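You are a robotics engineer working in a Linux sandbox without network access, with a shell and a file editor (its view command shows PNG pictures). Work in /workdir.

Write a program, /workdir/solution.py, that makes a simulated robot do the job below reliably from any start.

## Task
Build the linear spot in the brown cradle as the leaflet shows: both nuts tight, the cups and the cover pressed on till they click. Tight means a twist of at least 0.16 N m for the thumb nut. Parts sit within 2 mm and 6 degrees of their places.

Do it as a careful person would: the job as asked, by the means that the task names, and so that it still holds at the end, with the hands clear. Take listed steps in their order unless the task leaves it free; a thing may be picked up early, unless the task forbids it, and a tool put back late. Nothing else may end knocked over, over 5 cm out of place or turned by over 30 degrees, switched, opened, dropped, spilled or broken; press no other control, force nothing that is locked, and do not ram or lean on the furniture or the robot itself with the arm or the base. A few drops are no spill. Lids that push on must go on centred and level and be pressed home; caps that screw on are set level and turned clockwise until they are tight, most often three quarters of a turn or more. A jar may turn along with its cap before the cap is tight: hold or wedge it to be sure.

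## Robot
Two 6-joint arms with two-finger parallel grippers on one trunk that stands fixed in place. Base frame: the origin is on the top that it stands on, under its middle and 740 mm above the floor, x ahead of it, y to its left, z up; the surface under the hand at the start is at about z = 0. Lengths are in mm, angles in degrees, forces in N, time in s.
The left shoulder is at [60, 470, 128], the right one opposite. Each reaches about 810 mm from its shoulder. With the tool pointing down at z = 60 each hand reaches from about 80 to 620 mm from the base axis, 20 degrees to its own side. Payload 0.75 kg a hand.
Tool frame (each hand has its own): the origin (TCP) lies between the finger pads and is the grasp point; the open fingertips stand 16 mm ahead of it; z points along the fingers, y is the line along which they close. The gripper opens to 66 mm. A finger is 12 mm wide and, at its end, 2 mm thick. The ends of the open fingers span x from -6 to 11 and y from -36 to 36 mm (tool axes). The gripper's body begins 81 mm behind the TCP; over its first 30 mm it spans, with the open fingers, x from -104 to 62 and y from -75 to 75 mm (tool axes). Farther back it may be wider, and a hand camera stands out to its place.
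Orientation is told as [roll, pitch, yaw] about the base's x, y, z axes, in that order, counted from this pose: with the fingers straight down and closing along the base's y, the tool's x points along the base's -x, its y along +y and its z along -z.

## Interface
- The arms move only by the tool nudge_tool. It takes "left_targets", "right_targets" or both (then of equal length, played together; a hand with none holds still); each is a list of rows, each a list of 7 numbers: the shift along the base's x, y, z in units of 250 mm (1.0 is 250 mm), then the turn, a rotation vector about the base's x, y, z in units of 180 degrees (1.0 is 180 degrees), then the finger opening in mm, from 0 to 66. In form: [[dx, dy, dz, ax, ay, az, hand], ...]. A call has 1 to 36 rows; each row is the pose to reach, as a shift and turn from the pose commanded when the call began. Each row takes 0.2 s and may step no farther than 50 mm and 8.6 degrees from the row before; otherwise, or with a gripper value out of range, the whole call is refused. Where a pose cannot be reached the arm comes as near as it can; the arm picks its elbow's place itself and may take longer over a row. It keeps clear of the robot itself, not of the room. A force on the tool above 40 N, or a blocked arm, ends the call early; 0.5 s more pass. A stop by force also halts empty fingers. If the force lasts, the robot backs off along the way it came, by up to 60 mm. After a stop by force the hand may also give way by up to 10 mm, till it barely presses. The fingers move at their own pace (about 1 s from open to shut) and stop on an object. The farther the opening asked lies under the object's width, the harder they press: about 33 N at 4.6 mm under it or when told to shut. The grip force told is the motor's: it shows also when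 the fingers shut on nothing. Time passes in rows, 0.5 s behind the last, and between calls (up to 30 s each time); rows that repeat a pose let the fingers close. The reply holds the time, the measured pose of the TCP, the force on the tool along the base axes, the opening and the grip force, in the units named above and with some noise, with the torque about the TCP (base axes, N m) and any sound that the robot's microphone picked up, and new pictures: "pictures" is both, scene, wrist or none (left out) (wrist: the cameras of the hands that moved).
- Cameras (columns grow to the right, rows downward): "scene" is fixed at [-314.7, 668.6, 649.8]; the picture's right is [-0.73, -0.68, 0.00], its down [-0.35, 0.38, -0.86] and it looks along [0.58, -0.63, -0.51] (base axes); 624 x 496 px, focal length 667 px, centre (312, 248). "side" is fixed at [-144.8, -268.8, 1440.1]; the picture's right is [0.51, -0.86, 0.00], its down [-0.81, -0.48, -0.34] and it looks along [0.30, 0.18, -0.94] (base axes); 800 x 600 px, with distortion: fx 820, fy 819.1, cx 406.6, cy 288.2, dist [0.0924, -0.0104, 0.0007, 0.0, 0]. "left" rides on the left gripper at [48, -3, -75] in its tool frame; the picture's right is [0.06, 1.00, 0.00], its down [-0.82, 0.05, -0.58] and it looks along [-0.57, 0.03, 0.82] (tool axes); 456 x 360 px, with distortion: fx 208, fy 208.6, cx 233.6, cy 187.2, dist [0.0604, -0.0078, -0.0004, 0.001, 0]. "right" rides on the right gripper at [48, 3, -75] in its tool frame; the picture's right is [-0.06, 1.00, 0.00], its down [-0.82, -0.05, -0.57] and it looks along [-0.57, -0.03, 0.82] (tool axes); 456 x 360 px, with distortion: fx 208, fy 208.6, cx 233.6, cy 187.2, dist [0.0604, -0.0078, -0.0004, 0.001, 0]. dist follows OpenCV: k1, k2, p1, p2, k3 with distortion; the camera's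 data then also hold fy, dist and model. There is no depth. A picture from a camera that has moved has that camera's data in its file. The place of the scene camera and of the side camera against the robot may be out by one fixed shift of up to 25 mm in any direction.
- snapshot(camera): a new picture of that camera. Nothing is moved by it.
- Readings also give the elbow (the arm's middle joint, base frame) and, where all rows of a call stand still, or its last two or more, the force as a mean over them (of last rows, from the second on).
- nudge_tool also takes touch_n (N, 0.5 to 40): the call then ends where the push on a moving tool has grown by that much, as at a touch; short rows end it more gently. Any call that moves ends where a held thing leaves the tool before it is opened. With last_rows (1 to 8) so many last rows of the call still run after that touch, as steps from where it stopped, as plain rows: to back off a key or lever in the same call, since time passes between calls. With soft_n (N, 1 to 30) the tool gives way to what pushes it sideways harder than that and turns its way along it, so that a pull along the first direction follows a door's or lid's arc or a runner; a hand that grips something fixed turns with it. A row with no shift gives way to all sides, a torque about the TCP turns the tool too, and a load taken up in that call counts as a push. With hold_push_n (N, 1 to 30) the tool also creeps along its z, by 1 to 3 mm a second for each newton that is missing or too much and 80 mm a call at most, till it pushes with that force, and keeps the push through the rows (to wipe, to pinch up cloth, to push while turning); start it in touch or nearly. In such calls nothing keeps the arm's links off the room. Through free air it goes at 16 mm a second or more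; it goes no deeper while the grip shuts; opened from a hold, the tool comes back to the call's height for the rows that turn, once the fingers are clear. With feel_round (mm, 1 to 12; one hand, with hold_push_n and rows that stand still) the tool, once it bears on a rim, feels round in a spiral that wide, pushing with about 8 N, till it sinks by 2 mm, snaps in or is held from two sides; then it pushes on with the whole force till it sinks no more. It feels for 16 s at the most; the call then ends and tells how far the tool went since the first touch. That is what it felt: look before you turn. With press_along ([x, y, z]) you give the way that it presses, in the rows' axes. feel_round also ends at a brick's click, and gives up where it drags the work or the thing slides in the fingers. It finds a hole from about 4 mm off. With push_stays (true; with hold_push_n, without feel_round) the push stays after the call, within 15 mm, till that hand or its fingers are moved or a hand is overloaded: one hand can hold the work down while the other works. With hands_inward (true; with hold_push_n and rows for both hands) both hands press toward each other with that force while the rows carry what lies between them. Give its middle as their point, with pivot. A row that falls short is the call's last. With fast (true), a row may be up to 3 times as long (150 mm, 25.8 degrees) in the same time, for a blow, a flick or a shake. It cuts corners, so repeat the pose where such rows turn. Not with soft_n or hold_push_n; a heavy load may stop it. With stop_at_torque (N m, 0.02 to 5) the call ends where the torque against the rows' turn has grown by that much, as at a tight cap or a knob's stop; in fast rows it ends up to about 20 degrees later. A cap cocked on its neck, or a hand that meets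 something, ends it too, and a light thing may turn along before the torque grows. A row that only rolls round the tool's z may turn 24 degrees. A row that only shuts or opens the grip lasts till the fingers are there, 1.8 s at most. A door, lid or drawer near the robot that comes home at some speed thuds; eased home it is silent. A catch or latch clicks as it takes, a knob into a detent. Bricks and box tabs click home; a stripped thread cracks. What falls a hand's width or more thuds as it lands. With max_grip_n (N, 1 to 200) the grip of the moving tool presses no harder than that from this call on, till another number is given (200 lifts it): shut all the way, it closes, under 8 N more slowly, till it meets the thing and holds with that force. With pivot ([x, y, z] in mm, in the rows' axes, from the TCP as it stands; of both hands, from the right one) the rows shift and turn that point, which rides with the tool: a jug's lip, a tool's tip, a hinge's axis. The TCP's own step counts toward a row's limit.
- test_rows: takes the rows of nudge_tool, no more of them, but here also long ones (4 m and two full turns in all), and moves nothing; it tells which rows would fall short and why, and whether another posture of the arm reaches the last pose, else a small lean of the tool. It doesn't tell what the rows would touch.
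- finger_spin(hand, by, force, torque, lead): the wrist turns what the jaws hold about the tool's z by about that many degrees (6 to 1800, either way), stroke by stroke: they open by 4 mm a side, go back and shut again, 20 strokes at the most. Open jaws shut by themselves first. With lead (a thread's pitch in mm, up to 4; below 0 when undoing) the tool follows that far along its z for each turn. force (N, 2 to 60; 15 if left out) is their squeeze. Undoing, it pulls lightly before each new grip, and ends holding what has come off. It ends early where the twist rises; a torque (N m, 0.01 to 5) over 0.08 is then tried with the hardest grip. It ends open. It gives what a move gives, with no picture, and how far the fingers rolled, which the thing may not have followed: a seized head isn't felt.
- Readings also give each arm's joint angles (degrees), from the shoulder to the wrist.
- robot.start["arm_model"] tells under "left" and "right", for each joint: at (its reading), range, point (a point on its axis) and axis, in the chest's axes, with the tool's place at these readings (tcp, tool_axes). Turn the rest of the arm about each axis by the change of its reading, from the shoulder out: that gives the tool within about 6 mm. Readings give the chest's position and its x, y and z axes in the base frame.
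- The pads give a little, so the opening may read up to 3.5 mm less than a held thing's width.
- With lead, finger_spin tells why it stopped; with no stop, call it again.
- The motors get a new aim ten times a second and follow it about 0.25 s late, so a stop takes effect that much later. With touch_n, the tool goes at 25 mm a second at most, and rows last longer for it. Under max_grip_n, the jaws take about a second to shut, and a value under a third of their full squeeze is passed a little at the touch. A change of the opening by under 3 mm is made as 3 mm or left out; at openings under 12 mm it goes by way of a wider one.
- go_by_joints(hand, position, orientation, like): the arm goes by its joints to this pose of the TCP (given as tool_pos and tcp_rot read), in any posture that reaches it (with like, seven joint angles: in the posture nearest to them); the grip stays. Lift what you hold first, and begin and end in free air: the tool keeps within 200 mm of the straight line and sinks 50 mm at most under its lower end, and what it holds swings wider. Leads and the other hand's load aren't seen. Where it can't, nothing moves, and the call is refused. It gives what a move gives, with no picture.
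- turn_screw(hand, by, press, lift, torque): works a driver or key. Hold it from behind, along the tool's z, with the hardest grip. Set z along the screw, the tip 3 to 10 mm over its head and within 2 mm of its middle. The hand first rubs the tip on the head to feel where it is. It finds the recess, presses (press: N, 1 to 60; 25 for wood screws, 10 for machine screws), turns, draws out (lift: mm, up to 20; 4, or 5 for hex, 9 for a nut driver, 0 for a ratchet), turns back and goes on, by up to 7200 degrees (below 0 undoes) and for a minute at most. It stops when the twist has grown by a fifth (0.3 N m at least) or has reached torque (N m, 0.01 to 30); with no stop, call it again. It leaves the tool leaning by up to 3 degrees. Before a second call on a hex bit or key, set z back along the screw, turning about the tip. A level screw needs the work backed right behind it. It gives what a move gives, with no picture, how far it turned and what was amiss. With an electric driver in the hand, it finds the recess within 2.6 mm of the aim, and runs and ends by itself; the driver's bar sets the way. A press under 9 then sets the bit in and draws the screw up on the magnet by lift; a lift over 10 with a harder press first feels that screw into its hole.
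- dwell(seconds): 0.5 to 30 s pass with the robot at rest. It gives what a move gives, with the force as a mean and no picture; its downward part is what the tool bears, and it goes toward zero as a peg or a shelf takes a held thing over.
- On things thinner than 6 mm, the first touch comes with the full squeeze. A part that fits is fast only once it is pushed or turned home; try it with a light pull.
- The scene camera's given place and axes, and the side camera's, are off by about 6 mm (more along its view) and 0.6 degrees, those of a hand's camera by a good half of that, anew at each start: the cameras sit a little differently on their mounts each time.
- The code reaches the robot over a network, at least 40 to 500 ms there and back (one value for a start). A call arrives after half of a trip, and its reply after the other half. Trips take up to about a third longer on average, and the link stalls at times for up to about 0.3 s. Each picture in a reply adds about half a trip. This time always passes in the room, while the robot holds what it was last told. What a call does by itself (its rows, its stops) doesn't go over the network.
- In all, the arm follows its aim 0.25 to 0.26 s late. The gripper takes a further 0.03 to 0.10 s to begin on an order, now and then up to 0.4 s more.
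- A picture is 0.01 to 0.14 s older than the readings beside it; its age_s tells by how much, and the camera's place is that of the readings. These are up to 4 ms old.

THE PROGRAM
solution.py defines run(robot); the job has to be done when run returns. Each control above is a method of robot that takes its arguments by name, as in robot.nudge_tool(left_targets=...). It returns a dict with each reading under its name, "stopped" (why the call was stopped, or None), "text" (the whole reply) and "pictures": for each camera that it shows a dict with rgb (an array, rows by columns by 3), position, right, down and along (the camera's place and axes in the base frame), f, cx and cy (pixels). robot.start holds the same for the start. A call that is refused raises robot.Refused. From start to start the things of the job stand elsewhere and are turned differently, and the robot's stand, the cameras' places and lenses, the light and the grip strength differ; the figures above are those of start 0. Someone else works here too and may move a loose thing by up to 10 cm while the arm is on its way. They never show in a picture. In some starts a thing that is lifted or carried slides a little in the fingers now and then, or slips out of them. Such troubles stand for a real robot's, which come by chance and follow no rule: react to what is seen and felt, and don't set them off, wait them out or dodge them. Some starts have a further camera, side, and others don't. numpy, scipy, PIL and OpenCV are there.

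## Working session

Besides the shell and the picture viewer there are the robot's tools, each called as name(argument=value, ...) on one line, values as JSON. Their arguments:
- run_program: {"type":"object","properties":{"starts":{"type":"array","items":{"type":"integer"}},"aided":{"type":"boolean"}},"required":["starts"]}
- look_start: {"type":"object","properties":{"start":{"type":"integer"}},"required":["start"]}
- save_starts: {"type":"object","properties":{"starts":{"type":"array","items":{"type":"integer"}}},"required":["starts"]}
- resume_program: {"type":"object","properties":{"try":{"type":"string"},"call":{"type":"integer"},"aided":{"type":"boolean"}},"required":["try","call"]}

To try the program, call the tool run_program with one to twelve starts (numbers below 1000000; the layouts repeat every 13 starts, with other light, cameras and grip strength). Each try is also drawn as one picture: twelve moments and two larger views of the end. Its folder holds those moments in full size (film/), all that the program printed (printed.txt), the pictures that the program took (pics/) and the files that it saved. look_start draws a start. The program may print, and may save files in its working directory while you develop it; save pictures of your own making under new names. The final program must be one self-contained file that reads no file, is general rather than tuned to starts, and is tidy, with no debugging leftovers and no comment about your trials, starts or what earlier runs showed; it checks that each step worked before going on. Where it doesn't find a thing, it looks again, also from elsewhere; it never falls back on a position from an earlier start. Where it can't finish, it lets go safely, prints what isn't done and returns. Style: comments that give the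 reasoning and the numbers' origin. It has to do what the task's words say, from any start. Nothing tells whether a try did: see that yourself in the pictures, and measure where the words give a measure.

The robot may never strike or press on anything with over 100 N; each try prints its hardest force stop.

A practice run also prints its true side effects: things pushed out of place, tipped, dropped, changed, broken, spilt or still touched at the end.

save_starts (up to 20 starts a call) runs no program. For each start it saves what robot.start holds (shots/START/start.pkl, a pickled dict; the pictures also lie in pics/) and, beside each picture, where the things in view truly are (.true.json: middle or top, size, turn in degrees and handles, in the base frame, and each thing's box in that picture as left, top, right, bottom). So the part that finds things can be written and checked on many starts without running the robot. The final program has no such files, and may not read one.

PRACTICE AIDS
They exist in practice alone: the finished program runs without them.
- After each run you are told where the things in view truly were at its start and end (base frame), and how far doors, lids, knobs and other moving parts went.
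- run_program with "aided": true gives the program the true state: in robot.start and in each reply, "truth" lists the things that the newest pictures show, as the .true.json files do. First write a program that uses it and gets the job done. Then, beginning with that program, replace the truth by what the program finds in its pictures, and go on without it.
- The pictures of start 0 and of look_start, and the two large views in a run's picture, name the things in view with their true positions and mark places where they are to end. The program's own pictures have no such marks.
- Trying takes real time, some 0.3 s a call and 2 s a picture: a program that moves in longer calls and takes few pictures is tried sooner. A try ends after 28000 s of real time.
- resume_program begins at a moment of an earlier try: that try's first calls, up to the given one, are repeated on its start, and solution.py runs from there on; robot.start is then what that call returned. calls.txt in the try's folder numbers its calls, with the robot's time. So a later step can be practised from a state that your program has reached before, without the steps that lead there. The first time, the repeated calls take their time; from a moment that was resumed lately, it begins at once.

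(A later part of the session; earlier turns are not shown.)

```bash
cd /workdir/dev; cat src/i_job.py
```

```text
# --------------------------------------------------------------------------------------
# The job.
# --------------------------------------------------------------------------------------
# In the leaflet's order: the places along the cradle, the height of the seated underside, and
# the height of the underside when the part first meets what guides it.
STEPS = {'sink': ((0,), 10.0, 18.0), 'bar': ((0,), 40.0, 64.0), 'strip': ((0,), 44.0, 64.0),
         'carrier': ((0,), 45.6, 64.0), 'nut': (STUDS, 53.6, 64.0), 'lens': (CELLS, 47.6, 53.6),
         'cup': (CELLS, 53.6, 62.6), 'clip': (TABS, 24.0, 39.5), 'cover': ((0,), 37.0, 74.0)}
LOADS = {'sink': 3.0, 'bar': 2.0, 'carrier': 0.4, 'cover': 0.6}         # N, from the arm's sag
HOVER = 5.0
# Radius about the shoulder, tilt and azimuths whose pictures cover an arm's half of the table.
SURVEY = ((235, 0, (15, -35, -85)), (390, 0, (-75, -35, 5)), (470, 15, (-5, -35, -65)))


def note(*words):
    print(*words)


def gap_of(a, b):
    twist = to_twist(inverse(b) @ a)
    return np.r_[twist[:3], twist[3:] / DEG]


class Job:
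    def __init__(self, robot):
        self.link = Link(robot)
        self.arms = [Arm(self.link, side) for side in ('left', 'right')]
        self.arms[0].other, self.arms[1].other = self.arms[::-1]
        self.room = Room(self.arms)

    @property
    def cradle(self):
        return self.room.fixed[0].pose

    # ---- Moving about ----
    @staticmethod
    def parking(arm):
        return arm.from_polar([0, 250, 190, 0, 0, 0])

    def travel(self, arm, goal, opening=None):
        if arm.lost:
            arm.reset(shift(0, 0, 5) @ arm.tool)
        arm.follow(self.room.route(arm, goal, opening or arm.opening), opening)

    def park(self, arm):
        if np.linalg.norm(arm.tool[:3, 3] - self.parking(arm)[:3, 3]) > 20:
            self.travel(arm, self.parking(arm))

    # ---- Looking ----
    def sweep(self, arm):
        """At 200 mm the hand passes over everything, the leaflet included."""
        pictures = []
        for radius, tilt, azimuths in SURVEY:
            for azimuth in np.array(azimuths) * DEG * arm.sign:
                place = arm.shoulder[:2] + radius * np.array([math.cos(azimuth), math.sin(azimuth)])
                self.travel(arm, hand_pose((*place, 200), azimuth, tilt * DEG), 66)
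                pictures.append(arm.look())
        self.park(arm)
        return pictures

    def study_cradle(self, arm, seed):
        """Pictures of the cradle with the wrist bent many ways, which tells its joints' errors apart."""
        random, poses, solids = np.random.default_rng(seed), [], self.room.solids()
        for _ in range(3000):
            tool = hand_pose((0, 0, 0), -arm.sign * random.uniform(-50, 170) * DEG,
                             random.uniform(-10, 35) * DEG, random.uniform(-20, 20) * DEG)
            target = carry(self.cradle, (arm.sign * np.sign(self.cradle[1, 0]) * random.uniform(0, 100), 15, PLATE_TOP))
            tool[:3, 3] = target - carry(tool @ arm.mount, unit((0, -0.35, 1)) * random.uniform(160, 240))
            # Uncalibrated, the hand may be 25 mm off, and the tallest part has 54.
            if (len(poses) < 10 and tool[2, 3] > 95 and arm.strain(tool, 6) < math.inf
                    and self.room.clearance(solids, [tool], hand_balls(66))[0] > 50):
                poses.append(tool)
        pictures = []
        for tool in sorted(poses, key=lambda pose: arm.polar(pose)[5]):
            self.travel(arm, tool)
            pictures.append(arm.look())
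        self.park(arm)
        return pictures

    def survey(self):
        for arm in self.arms:
            arm.reset(self.parking(arm))
        pictures = []
        for arm in self.arms:
            own = self.sweep(arm)
            arm.table_colour = np.median([np.median(picture.rgb[picture.clear], 0) for picture in own], 0)
            pictures += own
        top = TopView(pictures)
        cradle, leaflet = Thing('cradle', top.cradle()), Thing('leaflet', top.leaflet())
        self.room.fixed = [cradle, leaflet]
        for seed, arm in enumerate(self.arms):
            pictures += self.study_cradle(arm, seed)
        score = calibrate(self.arms, pictures, cradle)
        top = TopView(pictures)
        leaflet.pose = Fit(views_of(pictures, leaflet.pose, 20), leaflet.shape, top.leaflet(), spread(5, 2), (7, 4, 2)).pose
        rails = Thing('rails', cradle.pose)
        self.room.fixed.append(rails)
        # The distinct ones go first and rule out their places for the others.
        for kind in ('strip', 'bar', 'cover', 'carrier', 'sink', 'nut', 'clip', 'cup', 'lens'):
            self.room.loose += top.parts(kind, len(STEPS[kind][0]), self.room.solids())
        sightings = [(picture, cradle, cradle.shape) for picture in pictures]
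        for thing in self.room.loose:
            if thing.kind not in ('bar', 'strip', 'sink') and abs(thing.pose[2, 3]) < 6:
                thing.pose = lying(*thing.pose[:2, 3], yaw_of(thing.pose))
                sightings += [(picture, thing, thing.shape) for picture, _ in views_of(pictures, thing.pose)]
        note('calibration', round(score, 2), round(adjust(self.arms, sightings, (4, 2.5, 1.5, 1.5)), 2), cradle.pose[:2, 3],
             [(thing.kind, round(thing.score, 2)) for thing in self.room.loose if thing.score < 0.8], len(self.room.loose))
        rails.pose = cradle.pose
        for thing in self.room.loose:
            thing.pose = Fit(views_of(pictures, thing.pose), thing.shape, thing.pose, spread(2, 1), (3, 1.5, 1.5)).pose

    def steadied(self, picture, near):
        """A camera's pose, corrected by where the picture shows the cradle and what is built on it."""
        frame = shift(near)
        shape = Shape().join(gather(self.room.fixed[:1] + self.room.built, 1.0), inverse(frame))
        cover = gather(self.room.loose)
        fit = Fit([(picture, picture.pose)], shape, frame, spread(0.4, 0.12), (2.5, 1.5, 1.5), cover)
        note('   steadied', picture.arm.side, gap_of(fit.pose, frame), round(fit.score, 2), round(fit.count))
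        return picture, frame @ inverse(fit.pose) @ picture.pose

    # ---- Taking ----
    def take(self, thing, transfer):
        arm, width = transfer.arm, SIZES[thing.kind][1]
        thing.pose = transfer.source
        self.park(arm.other)
        self.travel(arm, shift(0, 0, APPROACH) @ thing.pose @ transfer.grasp, min(66, width + 30))
        self.refit(thing, arm.look(), spread((1.5, 1.5, 0.5), (0.5, 0.5, 2)))
        tool = thing.pose @ transfer.grasp
        arm.grip(width + 2 * transfer.gap)
        arm.go(shift(0, 0, 6) @ tool, step=10)
        self.refit(thing, arm.look(), spread((0.7, 0.7, 0.4), (0.4, 0.4, 1)))
        tool = thing.pose @ transfer.grasp
        arm.settle(tool, 0.6, TIP, 2 * DEG)
        height = carry(tool, TIP)[2]
        arm.lower(height - 1.5 * (height < 1.2), TIP)
        arm.relax()
        note('  at grasp', gap_of(arm.tool, tool))
        arm.grip(0)
        note('  width', arm.width)
        if abs(arm.width - width + 1.2) > 3.2:
            raise Trouble('the fingers did not close on the ' + thing.kind)
        arm.held, arm.hold, arm.load = thing, inverse(arm.tool) @ thing.pose, LOADS.get(thing.kind, 0.1)
        self.in_hand(arm, spread((0.5, 2, 0.5), (1, 0.5, 2)))
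        tool = shift(0, 0, APPROACH) @ arm.tool
        arm.go(tool, step=10)
        note('  lifted', (arm.angles - arm.angles_for(tool)) / DEG)
        self.in_hand(arm, spread(0.7, 1))

    def refit(self, thing, picture, doubt):
        fit = Fit([(picture, picture.pose)], thing.shape, thing.pose, doubt, cover=gather(self.room.things(thing)))
        note('  refit', thing.kind, gap_of(fit.pose, thing.pose), round(fit.score, 2), round(fit.count))
        if fit.score < 0.55:
            raise Trouble('the %s is not where it was' % thing.kind)
        thing.pose = fit.pose

    def in_hand(self, arm, doubt):
        picture = arm.look()
        fit = Fit([(picture, arm.camera_on_tool())], arm.held.shape, arm.hold, doubt, (4, 2, 1.5))
        note('  in hand', gap_of(fit.pose, arm.hold), round(fit.score, 2), round(fit.count), arm.width)
        arm.hold = fit.pose
        arm.held.pose = picture.tool @ arm.hold

    # ---- Placing ----
    def watch(self, arm, goal, depth):
        """Brings the other camera to where it sees the part from the side and from above."""
        thing, watcher = arm.held, arm.other
        reach = 95 * (SIZES[thing.kind][0] > 100)
        target = carry(goal, (reach * np.sign(goal[1, 0]) * watcher.sign, 0, depth + SIZES[thing.kind][2] / 2))
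        across = self.cradle[:3, 1]
        others = np.vstack([self.room.balls_of(arm) + (0, 0, z, 0) for z in (-depth, 0, APPROACH)])
        tool = self.room.viewpoint(watcher, target, (across + UP, -across + UP), 135, others)
        if tool is not None:
            self.travel(watcher, tool, 66)
            note('  watch', watcher.pose_note() if 0 else (tool @ watcher.camera_on_tool())[:3, 3] - target)
        return tool is not None

    def measure(self, arm, goal, doubt, watched):
        """Finds the held part against the assembly, and so how the hand in effect holds it."""
        thing = arm.held
        pictures = [camera.look() for camera in ([arm.other] if watched else []) + [arm]]
        thing.pose = pictures[-1].tool @ arm.hold
        views = [self.steadied(picture, goal[:3, 3]) for picture in pictures]
        cover = gather(self.room.things(thing))
        for view in views:
            fit = Fit([view], thing.shape, thing.pose, doubt, (5, 3, 1.5), cover)
            note('   alone', gap_of(fit.pose, thing.pose), round(fit.score, 2), round(fit.count))
        fit = Fit(views, thing.shape, thing.pose, doubt, (5, 3, 1.5, 1.5), cover)
        note('  measured', gap_of(fit.pose, thing.pose), round(fit.score, 2), 'off', gap_of(fit.pose, goal))
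        thing.pose, arm.hold = fit.pose, inverse(pictures[-1].tool) @ fit.pose

    def line_up(self, arm, goal):
        """Leaves the part hovering so that the shoulder lowers it straight onto its guides."""
        kind = arm.held.kind
        depth = STEPS[kind][2] - STEPS[kind][1]
        meet = shift(0, 0, depth) @ goal
        self.travel(arm, shift(0, 0, HOVER + 12) @ meet @ inverse(arm.hold))
        self.in_hand(arm, spread(1, 1.5))
        arm.go(shift(0, 0, HOVER) @ meet @ inverse(arm.hold), step=6)
        watched = self.watch(arm, goal, depth + HOVER)
        for doubt in (spread((2.5, 1, 1), 1), spread(0.4, 0.4)):
            self.measure(arm, meet, doubt, watched)
            arm.trace = []
            done = arm.settle(meet @ inverse(arm.hold), 0.25, arm.hold[:3, 3], (0.15 if SIZES[kind][0] > 100 else 2) * DEG)
            note('  settled', done, ''.join(step[0][0] for step in arm.trace), arm.offset(meet @ inverse(arm.hold), arm.hold[:3, 3])[0] / (1, 1, DEG))
        return watched

    def lower_to(self, arm, goal, height, **options):
        arm.lower(goal[2, 3] + height, arm.hold[:3, 3], **options)
        note('  lowered to', height, gap_of(arm.tool @ arm.hold, goal), self.link.reply[arm.side + '_wrist_force'])
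        return (arm.tool @ arm.hold)[2, 3] - goal[2, 3]

    def release(self, arm, thing, rise=APPROACH):
        thing.pose, arm.held, arm.load = arm.tool @ arm.hold, None, 0.0
        arm.relax()
        arm.grip(SIZES[thing.kind][1] + 7)
        arm.go(shift(0, 0, rise) @ arm.tool, step=8)

    def set_down(self, arm, spot):
        thing = arm.held
        self.travel(arm, shift(0, 0, 15) @ spot @ inverse(arm.hold))
        self.in_hand(arm, spread(1, 1.5))
        arm.go(shift(0, 0, 4) @ spot @ inverse(arm.hold), step=5)
        self.lower_to(arm, spot, -1.5)
        self.release(arm, thing)
        thing.pose = lying(*thing.pose[:2, 3], yaw_of(thing.pose))

    def regrip(self, arm, seat, roll):
        """Takes a nut anew, with the wrist rolled back and the fingertips 6 mm over the nut's seat."""
        arm.grip(SIZES['nut'][1] + 9)
        if arm.lost:
            arm.go(shift(0, 0, APPROACH) @ arm.tool, step=8)
            arm.reset(arm.tool)
        tool = hand_pose(carry(seat, (0, 0, 6 + TIP[2])), 0.0)
        tool = tool @ turn('z', roll - arm.angles_for(tool)[5])
        arm.roll(roll, 22 * DEG)
        if np.linalg.norm(arm.tool[:3, 3] - tool[:3, 3]) > 2.0:
            arm.go(shift(0, 0, max(0.0, arm.tool[2, 3] - tool[2, 3] - 15)) @ tool, step=8)
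            arm.settle(tool, 1.0, twist=5 * DEG, tries=4)
            arm.lower(tool[2, 3])
            arm.relax()
        note('   regrip', arm.tool[:3, 3] - tool[:3, 3])
        if abs(arm.grip(0) - SIZES['nut'][1]) > 3:
            raise Trouble('the nut is not between the fingers')

    def screw_down(self, arm, seat):
        """About six turns of 1 mm. Free, the wrist reads up to 0.13 N m, all of it its own friction.
        The pads slip at 0.3 N m, and would walk off the nut if they went on slipping."""
        arm.held, arm.load = None, 0.0
        for _ in range(18):
            try:
                arm.roll(120 * DEG, 7.5 * DEG, stop_at_torque=0.1)
            except Trouble:
                self.regrip(arm, seat, 0.0)
                torques = [arm.roll(angle * DEG, 1.5 * DEG) for angle in (3, 6, 9, 12)]
                note('   torques', torques)
                if max(torques) > 0.24:
                    return
            else:
                arm.relax()
                self.regrip(arm, seat, -120 * DEG)
        raise Trouble('the nut does not get tight')

    def press(self, arm, top, opening, point, depth):
        """Presses with both fingertips on a place until it snaps, a little harder each time."""
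        tool = shift(top - carry(arm.tool, point)) @ arm.tool
        arm.go(shift(0, 0, 6) @ tool, step=8)
        arm.grip(opening)
        arm.settle(tool, 0.5, point, 5 * DEG)
        note('  touch', arm.lower(top[2] - depth - 3, point) - top[2], gap_of(arm.tool, tool), arm.width)
        for force in range(12, 31, 2):
            snapped = arm.push(force, point)
            note('  pushed', force, snapped, gap_of(arm.tool, tool), arm.width)
            if snapped:
                break
        arm.look()
        arm.grip(0)
        arm.go(shift(0, 0, APPROACH) @ arm.tool, step=8)
        return snapped

    def inspect(self, arm, thing, goal, watched):
        arm.grip(66)
        thing.pose = goal
        views = [self.steadied(camera.look(), goal[:3, 3]) for camera in ([arm.other] if watched else []) + [arm]]
        fit = Fit(views, thing.shape, goal, spread(1.5, 1.5), (4, 2.5, 1.5), gather(self.room.things(thing)))
        note('  seat', gap_of(fit.pose, goal), round(fit.score, 2), round(fit.count))
        return fit

    def goals(self, kind):
        places, height, _ = STEPS[kind]
        base = self.cradle
        for thing in self.room.built:
            if thing.kind == 'sink' or (thing.kind == 'carrier' and kind in ('lens', 'cup')):
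                base = lying(*thing.pose[:2, 3], yaw_of(thing.pose))
        goals = [base @ shift(x, 0, height) @ turn('z', math.pi * (x < 0)) for x in places]
        taken = [thing.pose[:2, 3] for thing in self.room.built if thing.kind == kind]
        return [goal for goal in goals if all(np.linalg.norm(goal[:2, 3] - place) > 12 for place in taken)]

    def choose(self, kind):
        """Pairs the loose parts with the free places so that few need a second hand."""
        things, goals = [thing for thing in self.room.loose if thing.kind == kind], self.goals(kind)
        table = self.room.transfers(things, goals, STEPS[kind][2] - STEPS[kind][1] + HOVER + 12)
        costs = np.array([[min(transfer.cost, 40) if transfer else 50 for transfer in row] for row in table])
        row, column = min(zip(*linear_sum_assignment(costs)), key=lambda pair: costs[pair])
        return things[row], goals[column], table[row][column]
```

```bash
cd /workdir/dev; cat src/a_geom.py src/b_vision.py
```

```text
import copy
import math

import cv2
import numpy as np
from scipy.optimize import linear_sum_assignment
from scipy.spatial.transform import Rotation

# --------------------------------------------------------------------------------------
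# Rigid poses: 4 x 4 matrices in mm. A twist is (shift in mm, rotation vector in radians).
# --------------------------------------------------------------------------------------
DEG = math.pi / 180
UP = np.array([0.0, 0.0, 1.0])


def unit(v):
    v = np.asarray(v, float)
    return v / np.maximum(np.linalg.norm(v, axis=-1, keepdims=True), 1e-12)


def wrap(angle, period=2 * math.pi):
    return (angle + period / 2) % period - period / 2


def shift(x, y=0.0, z=0.0):
    pose = np.eye(4)
    pose[:3, 3] = x if np.ndim(x) else (x, y, z)
    return pose


def turn(axis, angle):
    i, j = {'x': (1, 2), 'y': (2, 0), 'z': (0, 1)}[axis]
    pose = np.eye(4)
    pose[i, i] = pose[j, j] = math.cos(angle)
    pose[j, i] = math.sin(angle)
    pose[i, j] = -pose[j, i]
    return pose


def lying(x, y, yaw, z=0.0):
    return shift(x, y, z) @ turn('z', yaw)


def yaw_of(pose):
    return math.atan2(pose[1, 0], pose[0, 0])


def inverse(pose):
    out = np.eye(4)
    out[:3, :3] = pose[:3, :3].T
    out[:3, 3] = -out[:3, :3] @ pose[:3, 3]
    return out


def carry(pose, points):
    return np.asarray(points, float) @ pose[:3, :3].T + pose[:3, 3]


def from_twist(twist):
    pose = shift(twist[:3])
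    pose[:3, :3] = cv2.Rodrigues(np.array(twist[3:], float))[0]
    return pose


def to_twist(pose):
    return np.r_[pose[:3, 3], Rotation.from_matrix(pose[:3, :3]).as_rotvec()]


def difference(a, b):
    """The shift of the origin and the turn, in the outer axes, that take pose b to pose a."""
    return np.r_[a[:3, 3] - b[:3, 3], to_twist(a @ inverse(b))[3:]]


def adjoint(pose):
    """Turns a twist in the pose's own axes into the same motion in the outer axes."""
    rot = pose[:3, :3]
    out = np.kron(np.eye(2), rot)
    out[:3, 3:] = np.cross(pose[:3, 3], rot.T).T
    return out


def spread(mm, degrees):
    """Covariance of a pose from its standard errors, one for all axes or one for each."""
    return np.diag(np.r_[np.broadcast_to(mm, 3), np.broadcast_to(degrees, 3) * DEG] ** 2)


# --------------------------------------------------------------------------------------
# Shapes: the edges that a part shows and the solids with which it hides others.
# --------------------------------------------------------------------------------------
class Shape:
    """Each edge sample holds its point, its tangent, the two faces that meet there (as vectors
    across them), the radius by which the edge is rounded, and a weight."""

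    def __init__(self):
        self.edges = np.zeros((0, 14))
        self.walls = []                     # upright cylinders: x, y, z0, z1, radius, weight
        self.solids = []                    # pose, half sizes, is it round

    def _add(self, points, tangents, face_a, face_b, radius, weight):
        ones = np.ones((len(points), 1))
        rows = np.hstack([points, ones * tangents, ones * face_a, ones * face_b,
                          ones * radius, ones * weight])
        self.edges = np.vstack([self.edges, rows])
        return self

    def line(self, a, b, face_a, face_b, radius=0.0, weight=1.0):
        a, b = np.array(a, float), np.array(b, float)
        length = np.linalg.norm(b - a)
        # Corners blur, so the samples keep off them; long edges need fewer per mm.
        count = max(1, int(1.9 * length ** 0.62 - 1.3))
        margin = min(0.35, 1.3 / length)
        at = margin + (1 - 2 * margin) * (np.arange(count)[:, None] + 0.5) / count
        return self._add(a + at * (b - a), (b - a) / length, face_a, face_b, radius, weight)

    def ring(self, centre, radius, flat, wall, rounded=0.0, weight=1.0):
        """A level circle. Its flat face runs `flat` mm outward, its wall `wall` mm upward."""
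        count = int(10.3 + 2.1 * radius)
        angle = (np.arange(count) + 0.5) * 2 * math.pi / count
        out = np.c_[np.cos(angle), np.sin(angle), np.zeros(count)]
        points = centre + out * (radius + np.sign(flat) * rounded) + UP * np.sign(wall) * rounded
        return self._add(points, np.cross(UP, out), out * flat, UP * wall, rounded, weight)

    def outline_of(self, x0, x1, y0, y1, z, flat, wall, rounded=0.0, weight=1.0):
        """A level rectangle, with faces as for a ring."""
        grow = np.sign(flat) * rounded
        z = z + np.sign(wall) * rounded
        corners = np.array([[x0 - grow, y0 - grow, z], [x1 + grow, y0 - grow, z],
                            [x1 + grow, y1 + grow, z], [x0 - grow, y1 + grow, z]])
        for a, b in zip(corners, np.roll(corners, -1, 0)):
            self.line(a, b, np.cross(unit(b - a), UP) * flat, UP * wall, rounded, weight)
        return self

    def solid(self, x0, x1, y0, y1, z0, z1, is_round=False):
        low, high = np.array([x0, y0, z0], float), np.array([x1, y1, z1], float)
        self.solids.append((shift((low + high) / 2), (high - low) / 2, is_round))
        return self

    def box(self, x0, x1, y0, y1, z0, z1, rounded=0.0, top=1.0, foot=0.5, upright=0.5):
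        width, height = min(x1 - x0, y1 - y0), z1 - z0
        self.outline_of(x0, x1, y0, y1, z1, -width, -height, rounded, top)
        if foot:
            self.outline_of(x0, x1, y0, y1, z0, -width, height, rounded, foot)
        if upright and height > 5:
            for x, dx in ((x0 + rounded, x1 - x0), (x1 - rounded, x0 - x1)):
                for y, dy in ((y0 + rounded, y1 - y0), (y1 - rounded, y0 - y1)):
                    self.line((x, y, z0), (x, y, z1), (dx, 0, 0), (0, dy, 0), rounded, upright)
        r = rounded
        return self.solid(x0 + r, x1 - r, y0 + r, y1 - r, z0 + r, z1 - r)

    def post(self, x, y, radius, z0, z1, rounded=0.0, top=1.0, foot=0.5, wall=1.0):
        if top:
            self.ring((x, y, z1), radius, -radius, z0 - z1, rounded, top)
        if foot:
            self.ring((x, y, z0), radius, -radius, z1 - z0, rounded, foot)
        if wall:
            self.walls.append((x, y, z0, z1, radius, wall))
        r = radius - rounded
        return self.solid(x - r, x + r, y - r, y + r, z0 + rounded, z1 - rounded, True)

    def join(self, other, pose=np.eye(4), weight=1.0):
        """Adds another upright shape; with no weight it only hides things."""
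        if weight:
            rows = other.edges.copy()
            rows[:, :12] = (rows[:, :12].reshape(-1, 3) @ pose[:3, :3].T).reshape(-1, 12)
            rows[:, :3] += pose[:3, 3]
            rows[:, 13] *= weight
            self.edges = np.vstack([self.edges, rows])
            for x, y, z0, z1, radius, wall in other.walls:
                x, y, z = carry(pose, (x, y, z0))
                self.walls.append((x, y, z, z + z1 - z0, radius, wall * weight))
        self.solids += [(pose @ at, half, is_round) for at, half, is_round in other.solids]
        return self

    def distance(self, points):
        """From each point to the nearest solid; below zero inside one."""
        nearest = np.full(points.shape[:-1], np.inf)
        for pose, half, is_round in self.solids:
            out = np.abs((points - pose[:3, 3]) @ pose[:3, :3])
            if is_round:
                out[..., 0] = np.hypot(out[..., 0], out[..., 1])
                out[..., 1] = -np.inf
            out -= half
            gap = np.sqrt((np.maximum(out, 0) ** 2).sum(-1)) + np.minimum(out.max(-1), 0)
            nearest = np.minimum(nearest, gap)
        return nearest

    def hides(self, points, eye, grow=-0.15):
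        """Which points lie behind a solid, with the solids grown by so many mm."""
        hidden = np.zeros(len(points), bool)
        for pose, half, is_round in self.solids:
            start = (points - pose[:3, 3]) @ pose[:3, :3]
            way = (eye - points) @ pose[:3, :3] + 1e-9
            half = np.maximum(half + grow, 0.01)
            near, far = (-half - start) / way, (half - start) / way
            enter, leave = np.minimum(near, far).max(1), np.maximum(near, far).min(1)
            if is_round:
                a = (way[:, :2] ** 2).sum(1)
                b = (way[:, :2] * start[:, :2]).sum(1)
                root = b * b - a * ((start[:, :2] ** 2).sum(1) - half[0] ** 2)
                root = np.sqrt(np.maximum(root, 0))
                enter, leave = np.maximum(enter, (-b - root) / a), np.minimum(leave, (root - b) / a)
            hidden |= np.maximum(enter, 0) < np.minimum(leave, 1)
        return hidden

    def facing(self, eye):
        """The edge samples for one eye: points, tangents, the way across them, how far the two
        faces run that way, and weights. Rounded edges show only where they are the outline."""
        rows = [self.edges]
        for x, y, z0, z1, radius, weight in self.walls:
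            toward = math.atan2(eye[1] - y, eye[0] - x)
            graze = math.acos(min(1.0, radius / max(math.hypot(eye[0] - x, eye[1] - y), 1e-6)))
            count = max(1, int((z1 - z0) / 2.3))
            for angle in (toward + graze, toward - graze):
                out = np.array([math.cos(angle), math.sin(angle), 0.0]) * radius
                wall = np.tile(np.r_[out + (x, y, 0), UP, -out, -out, 0.0, weight], (count, 1))
                wall[:, 2] = z0 + (z1 - z0) * (np.arange(count) + 0.5) / count
                rows.append(wall)
        rows = np.vstack(rows)
        points, tangents, radius = rows[:, :3], rows[:, 3:6], rows[:, 12]
        across = np.cross(tangents, unit(eye - points))
        weights = rows[:, 13] * (np.linalg.norm(across, axis=1) > 0.25)
        across = unit(across)
        across *= np.where((across * rows[:, 6:9]).sum(1) < 0, -1.0, 1.0)[:, None]
        runs = np.c_[(across * rows[:, 6:9]).sum(1), (across * rows[:, 9:12]).sum(1)]
        crease = runs[:, 1] < 0
        points = points - across * (radius * ~crease)[:, None]
        return points, tangents, across, runs, weights * ~(crease & (radius > 0))


# --------------------------------------------------------------------------------------
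# Pictures and the fitting of shapes to them.
# --------------------------------------------------------------------------------------
def disc(radius):
    return cv2.getStructuringElement(cv2.MORPH_ELLIPSE, (2 * radius + 1,) * 2)


class Picture:
    def __init__(self, data):
        self.rgb = np.asarray(data['rgb'], np.float32)
        self.height, self.width = self.rgb.shape[:2]
        self.focal = np.array([data['f'], data.get('fy', data['f'])], float)
        self.centre = np.array([data['cx'], data['cy']], float) - 0.5       # to array indices
        self.dist = np.array(data.get('dist', np.zeros(5)), float)
        self.told = shift(np.array(data['position'], float))
        axes = np.array([data['right'], data['down'], data['along']], float).T
        self.told[:3, :3] = Rotation.from_matrix(axes).as_matrix()
        self.pose = self.told
        self.clear = np.ones((self.height, self.width), bool)

    def project(self, points):
        """Pixels of points in the camera's axes, by OpenCV's lens model."""
        flat = points[..., :2] / np.maximum(points[..., 2:], 1e-3)
        x, y = flat[..., 0], flat[..., 1]
        r2 = np.minimum(x * x + y * y, 3.5)         # the polynomial folds back beyond the corners
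        k1, k2, p1, p2, k3 = self.dist
        radial = 1 + r2 * (k1 + r2 * (k2 + r2 * k3))
        bent = np.stack([x * radial + 2 * p1 * x * y + p2 * (r2 + 2 * x * x),
                         y * radial + 2 * p2 * x * y + p1 * (r2 + 2 * y * y)], -1)
        return np.where(points[..., 2:] > 5, np.clip(bent * self.focal + self.centre, -1e4, 1e4), -1e4)

    def shows(self, pixels, border=3):
        x, y = np.round(pixels[..., 0]).astype(int), np.round(pixels[..., 1]).astype(int)
        inside = (x >= border) & (y >= border) & (x < self.width - border) & (y < self.height - border)
        return inside & self.clear[np.where(inside, y, 0), np.where(inside, x, 0)]

    def mask(self, points, margin):
        """Marks the hull of some points (in the camera's axes) as not to be used."""
        pixels = np.round(self.project(points[points[:, 2] > 5.1])).astype(np.int32)
        if len(pixels):
            covered = np.zeros((self.height, self.width), np.uint8)
            cv2.fillConvexPoly(covered, cv2.convexHull(pixels), 1)
            self.clear &= cv2.dilate(covered, disc(margin)) == 0

    def sample(self, pixels, image=None):
        image = self.rgb if image is None else image
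        return cv2.remap(image, pixels.astype(np.float32), None, cv2.INTER_CUBIC,
                         borderMode=cv2.BORDER_REPLICATE)


class Marks:
    """The edge samples of a shape that a picture should show, and the edges found near them."""
    STEP = 0.5
    PIXEL_ERROR = 0.5       # per sample; neighbours err together, so above the bare noise

    def __init__(self, picture, seen, shape, cover=None):
        self.picture = picture
        eye = inverse(seen)[:3, 3]
        points, tangents, across, runs, weights = shape.facing(eye)
        pixels = picture.project(carry(seen, points))
        index = np.nonzero((weights > 0) & picture.shows(pixels))[0]
        hidden = shape.hides(points[index], eye)
        if cover is not None:
            hidden |= cover.hides(points[index], eye, 1.5)
        index = index[~hidden]
        points, pixels, runs = points[index], pixels[index], runs[index]
        along = unit(picture.project(carry(seen, points + 0.1 * tangents[index])) - pixels)
        normals = np.c_[-along[:, 1], along[:, 0]]
        gain = ((picture.project(carry(seen, points + 0.1 * across[index])) - pixels) * normals).sum(1) / 0.1
        normals *= np.where(gain < 0, -1.0, 1.0)[:, None]
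        # A face seen nearly edge-on merges with its neighbour's edge: creases beside it are
        # dropped and outlines count for less.
        narrow = np.abs(runs * gain[:, None]).min(1) < 2.0
        weights = weights[index] * np.where(narrow, 0.4 * (runs[:, 1] >= 0), 1.0)
        keep = weights > 0
        self.index, self.points, self.pixels = index[keep], points[keep], pixels[keep]
        self.normals, self.weights = normals[keep], weights[keep]

    def search(self, reach):
        """Finds the colour steps within so many pixels across each sample."""
        offsets = np.arange(-reach - 1, reach + 1.01, self.STEP)
        along = np.c_[self.normals[:, 1], -self.normals[:, 0]][:, None]
        line = self.pixels[:, None] + offsets[None, :, None] * self.normals[:, None]
        profile = sum(self.picture.sample(line + k * along) for k in (-0.8, 0, 0.8)) / 3
        # Steps count against the local brightness, so that dark parts weigh like bright ones.
        step = np.linalg.norm(profile[:, 2:] - profile[:, :-2], axis=2)
        strength = step / (profile[:, 1:-1].mean(2) + 40)
        before, here, after = step[:, :-2], step[:, 1:-1], step[:, 2:]
        peak = (here > before) & (here >= after) & self.picture.shows(line[:, 2:-2], 2)
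        self.offsets = offsets[2:-2] + self.STEP * 0.5 * (before - after) / np.minimum(before - 2 * here + after, -1e-6)
        strength = strength[:, 1:-1] * peak
        self.strength = strength * (strength > 0.06)

    def match(self, seen, scale):
        """Residuals to the likeliest step of each sample, and how far to trust them."""
        moved = ((self.picture.project(carry(seen, self.points)) - self.pixels) * self.normals).sum(1)
        gaps = self.offsets - moved[:, None]
        merit = self.strength / (self.strength + 0.25) * np.exp(-0.5 * (gaps / (1.5 * scale + 0.5)) ** 2)
        rows, best = np.arange(len(gaps)), merit.argmax(1)
        gap, strength = gaps[rows, best], self.strength[rows, best]
        trust = strength ** 2 / (strength ** 2 + 0.15 ** 2) / (1 + (gap / scale) ** 2) ** 2
        return np.where(strength > 0, gap, 0.0), np.where(strength > 0, trust, 0.0)

    def evidence(self, seen, scale):
        """Normal equations for the shape's twist, and the weight of the samples that fit."""
        gap, trust = self.match(seen, scale)
        slopes = self.slopes(seen)
        weighted = slopes.T * (trust * self.weights / self.PIXEL_ERROR ** 2)
        return weighted @ slopes, weighted @ gap, self.weights @ ((np.abs(gap) < 0.9) & (trust > 0.03))

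    def slopes(self, seen):
        """Pixels across the edge for each unit of the shape's own twist."""
        local = carry(seen, self.points)
        pull = self.normals * self.picture.focal / local[:, 2:]
        pull = np.c_[pull, -(pull * local[:, :2]).sum(1) / local[:, 2]] @ seen[:3, :3]
        return np.c_[pull, np.cross(self.points, pull)]


class Fit:
    """Fits a shape's pose to pictures. `views` are pairs of a picture and its camera's pose in
    the frame of `guess`; `doubt` is the guess's covariance; `cover` (in that frame) hides."""

    def __init__(self, views, shape, guess, doubt, reaches=(5, 2.5, 1.5), cover=None):
        prior = np.linalg.inv(doubt)
        self.pose, self.info = guess, np.zeros((6, 6))
        self.count = self.score = 0.0
        for reach in reaches:
            hide = None if cover is None else Shape().join(cover, inverse(self.pose), 0)
            marks = [(Marks(picture, inverse(camera) @ self.pose, shape, hide), inverse(camera))
                     for picture, camera in views]
            marks = [(mark, eye) for mark, eye in marks if len(mark.points)]
            if not marks:
                break
            for mark, _ in marks:
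                mark.search(reach + 1)
            for scale in np.geomspace(reach * 0.7, max(0.6, reach * 0.3), 5):
                self.info, push, found = map(sum, zip(*(mark.evidence(eye @ self.pose, scale)
                                                        for mark, eye in marks)))
                push -= prior @ to_twist(inverse(guess) @ self.pose)
                self.pose = self.pose @ from_twist(np.linalg.solve(self.info + prior, push))
            self.count = sum(mark.weights.sum() for mark, _ in marks)
            self.score = found / self.count
        self.doubt = np.linalg.inv(self.info + prior)
```

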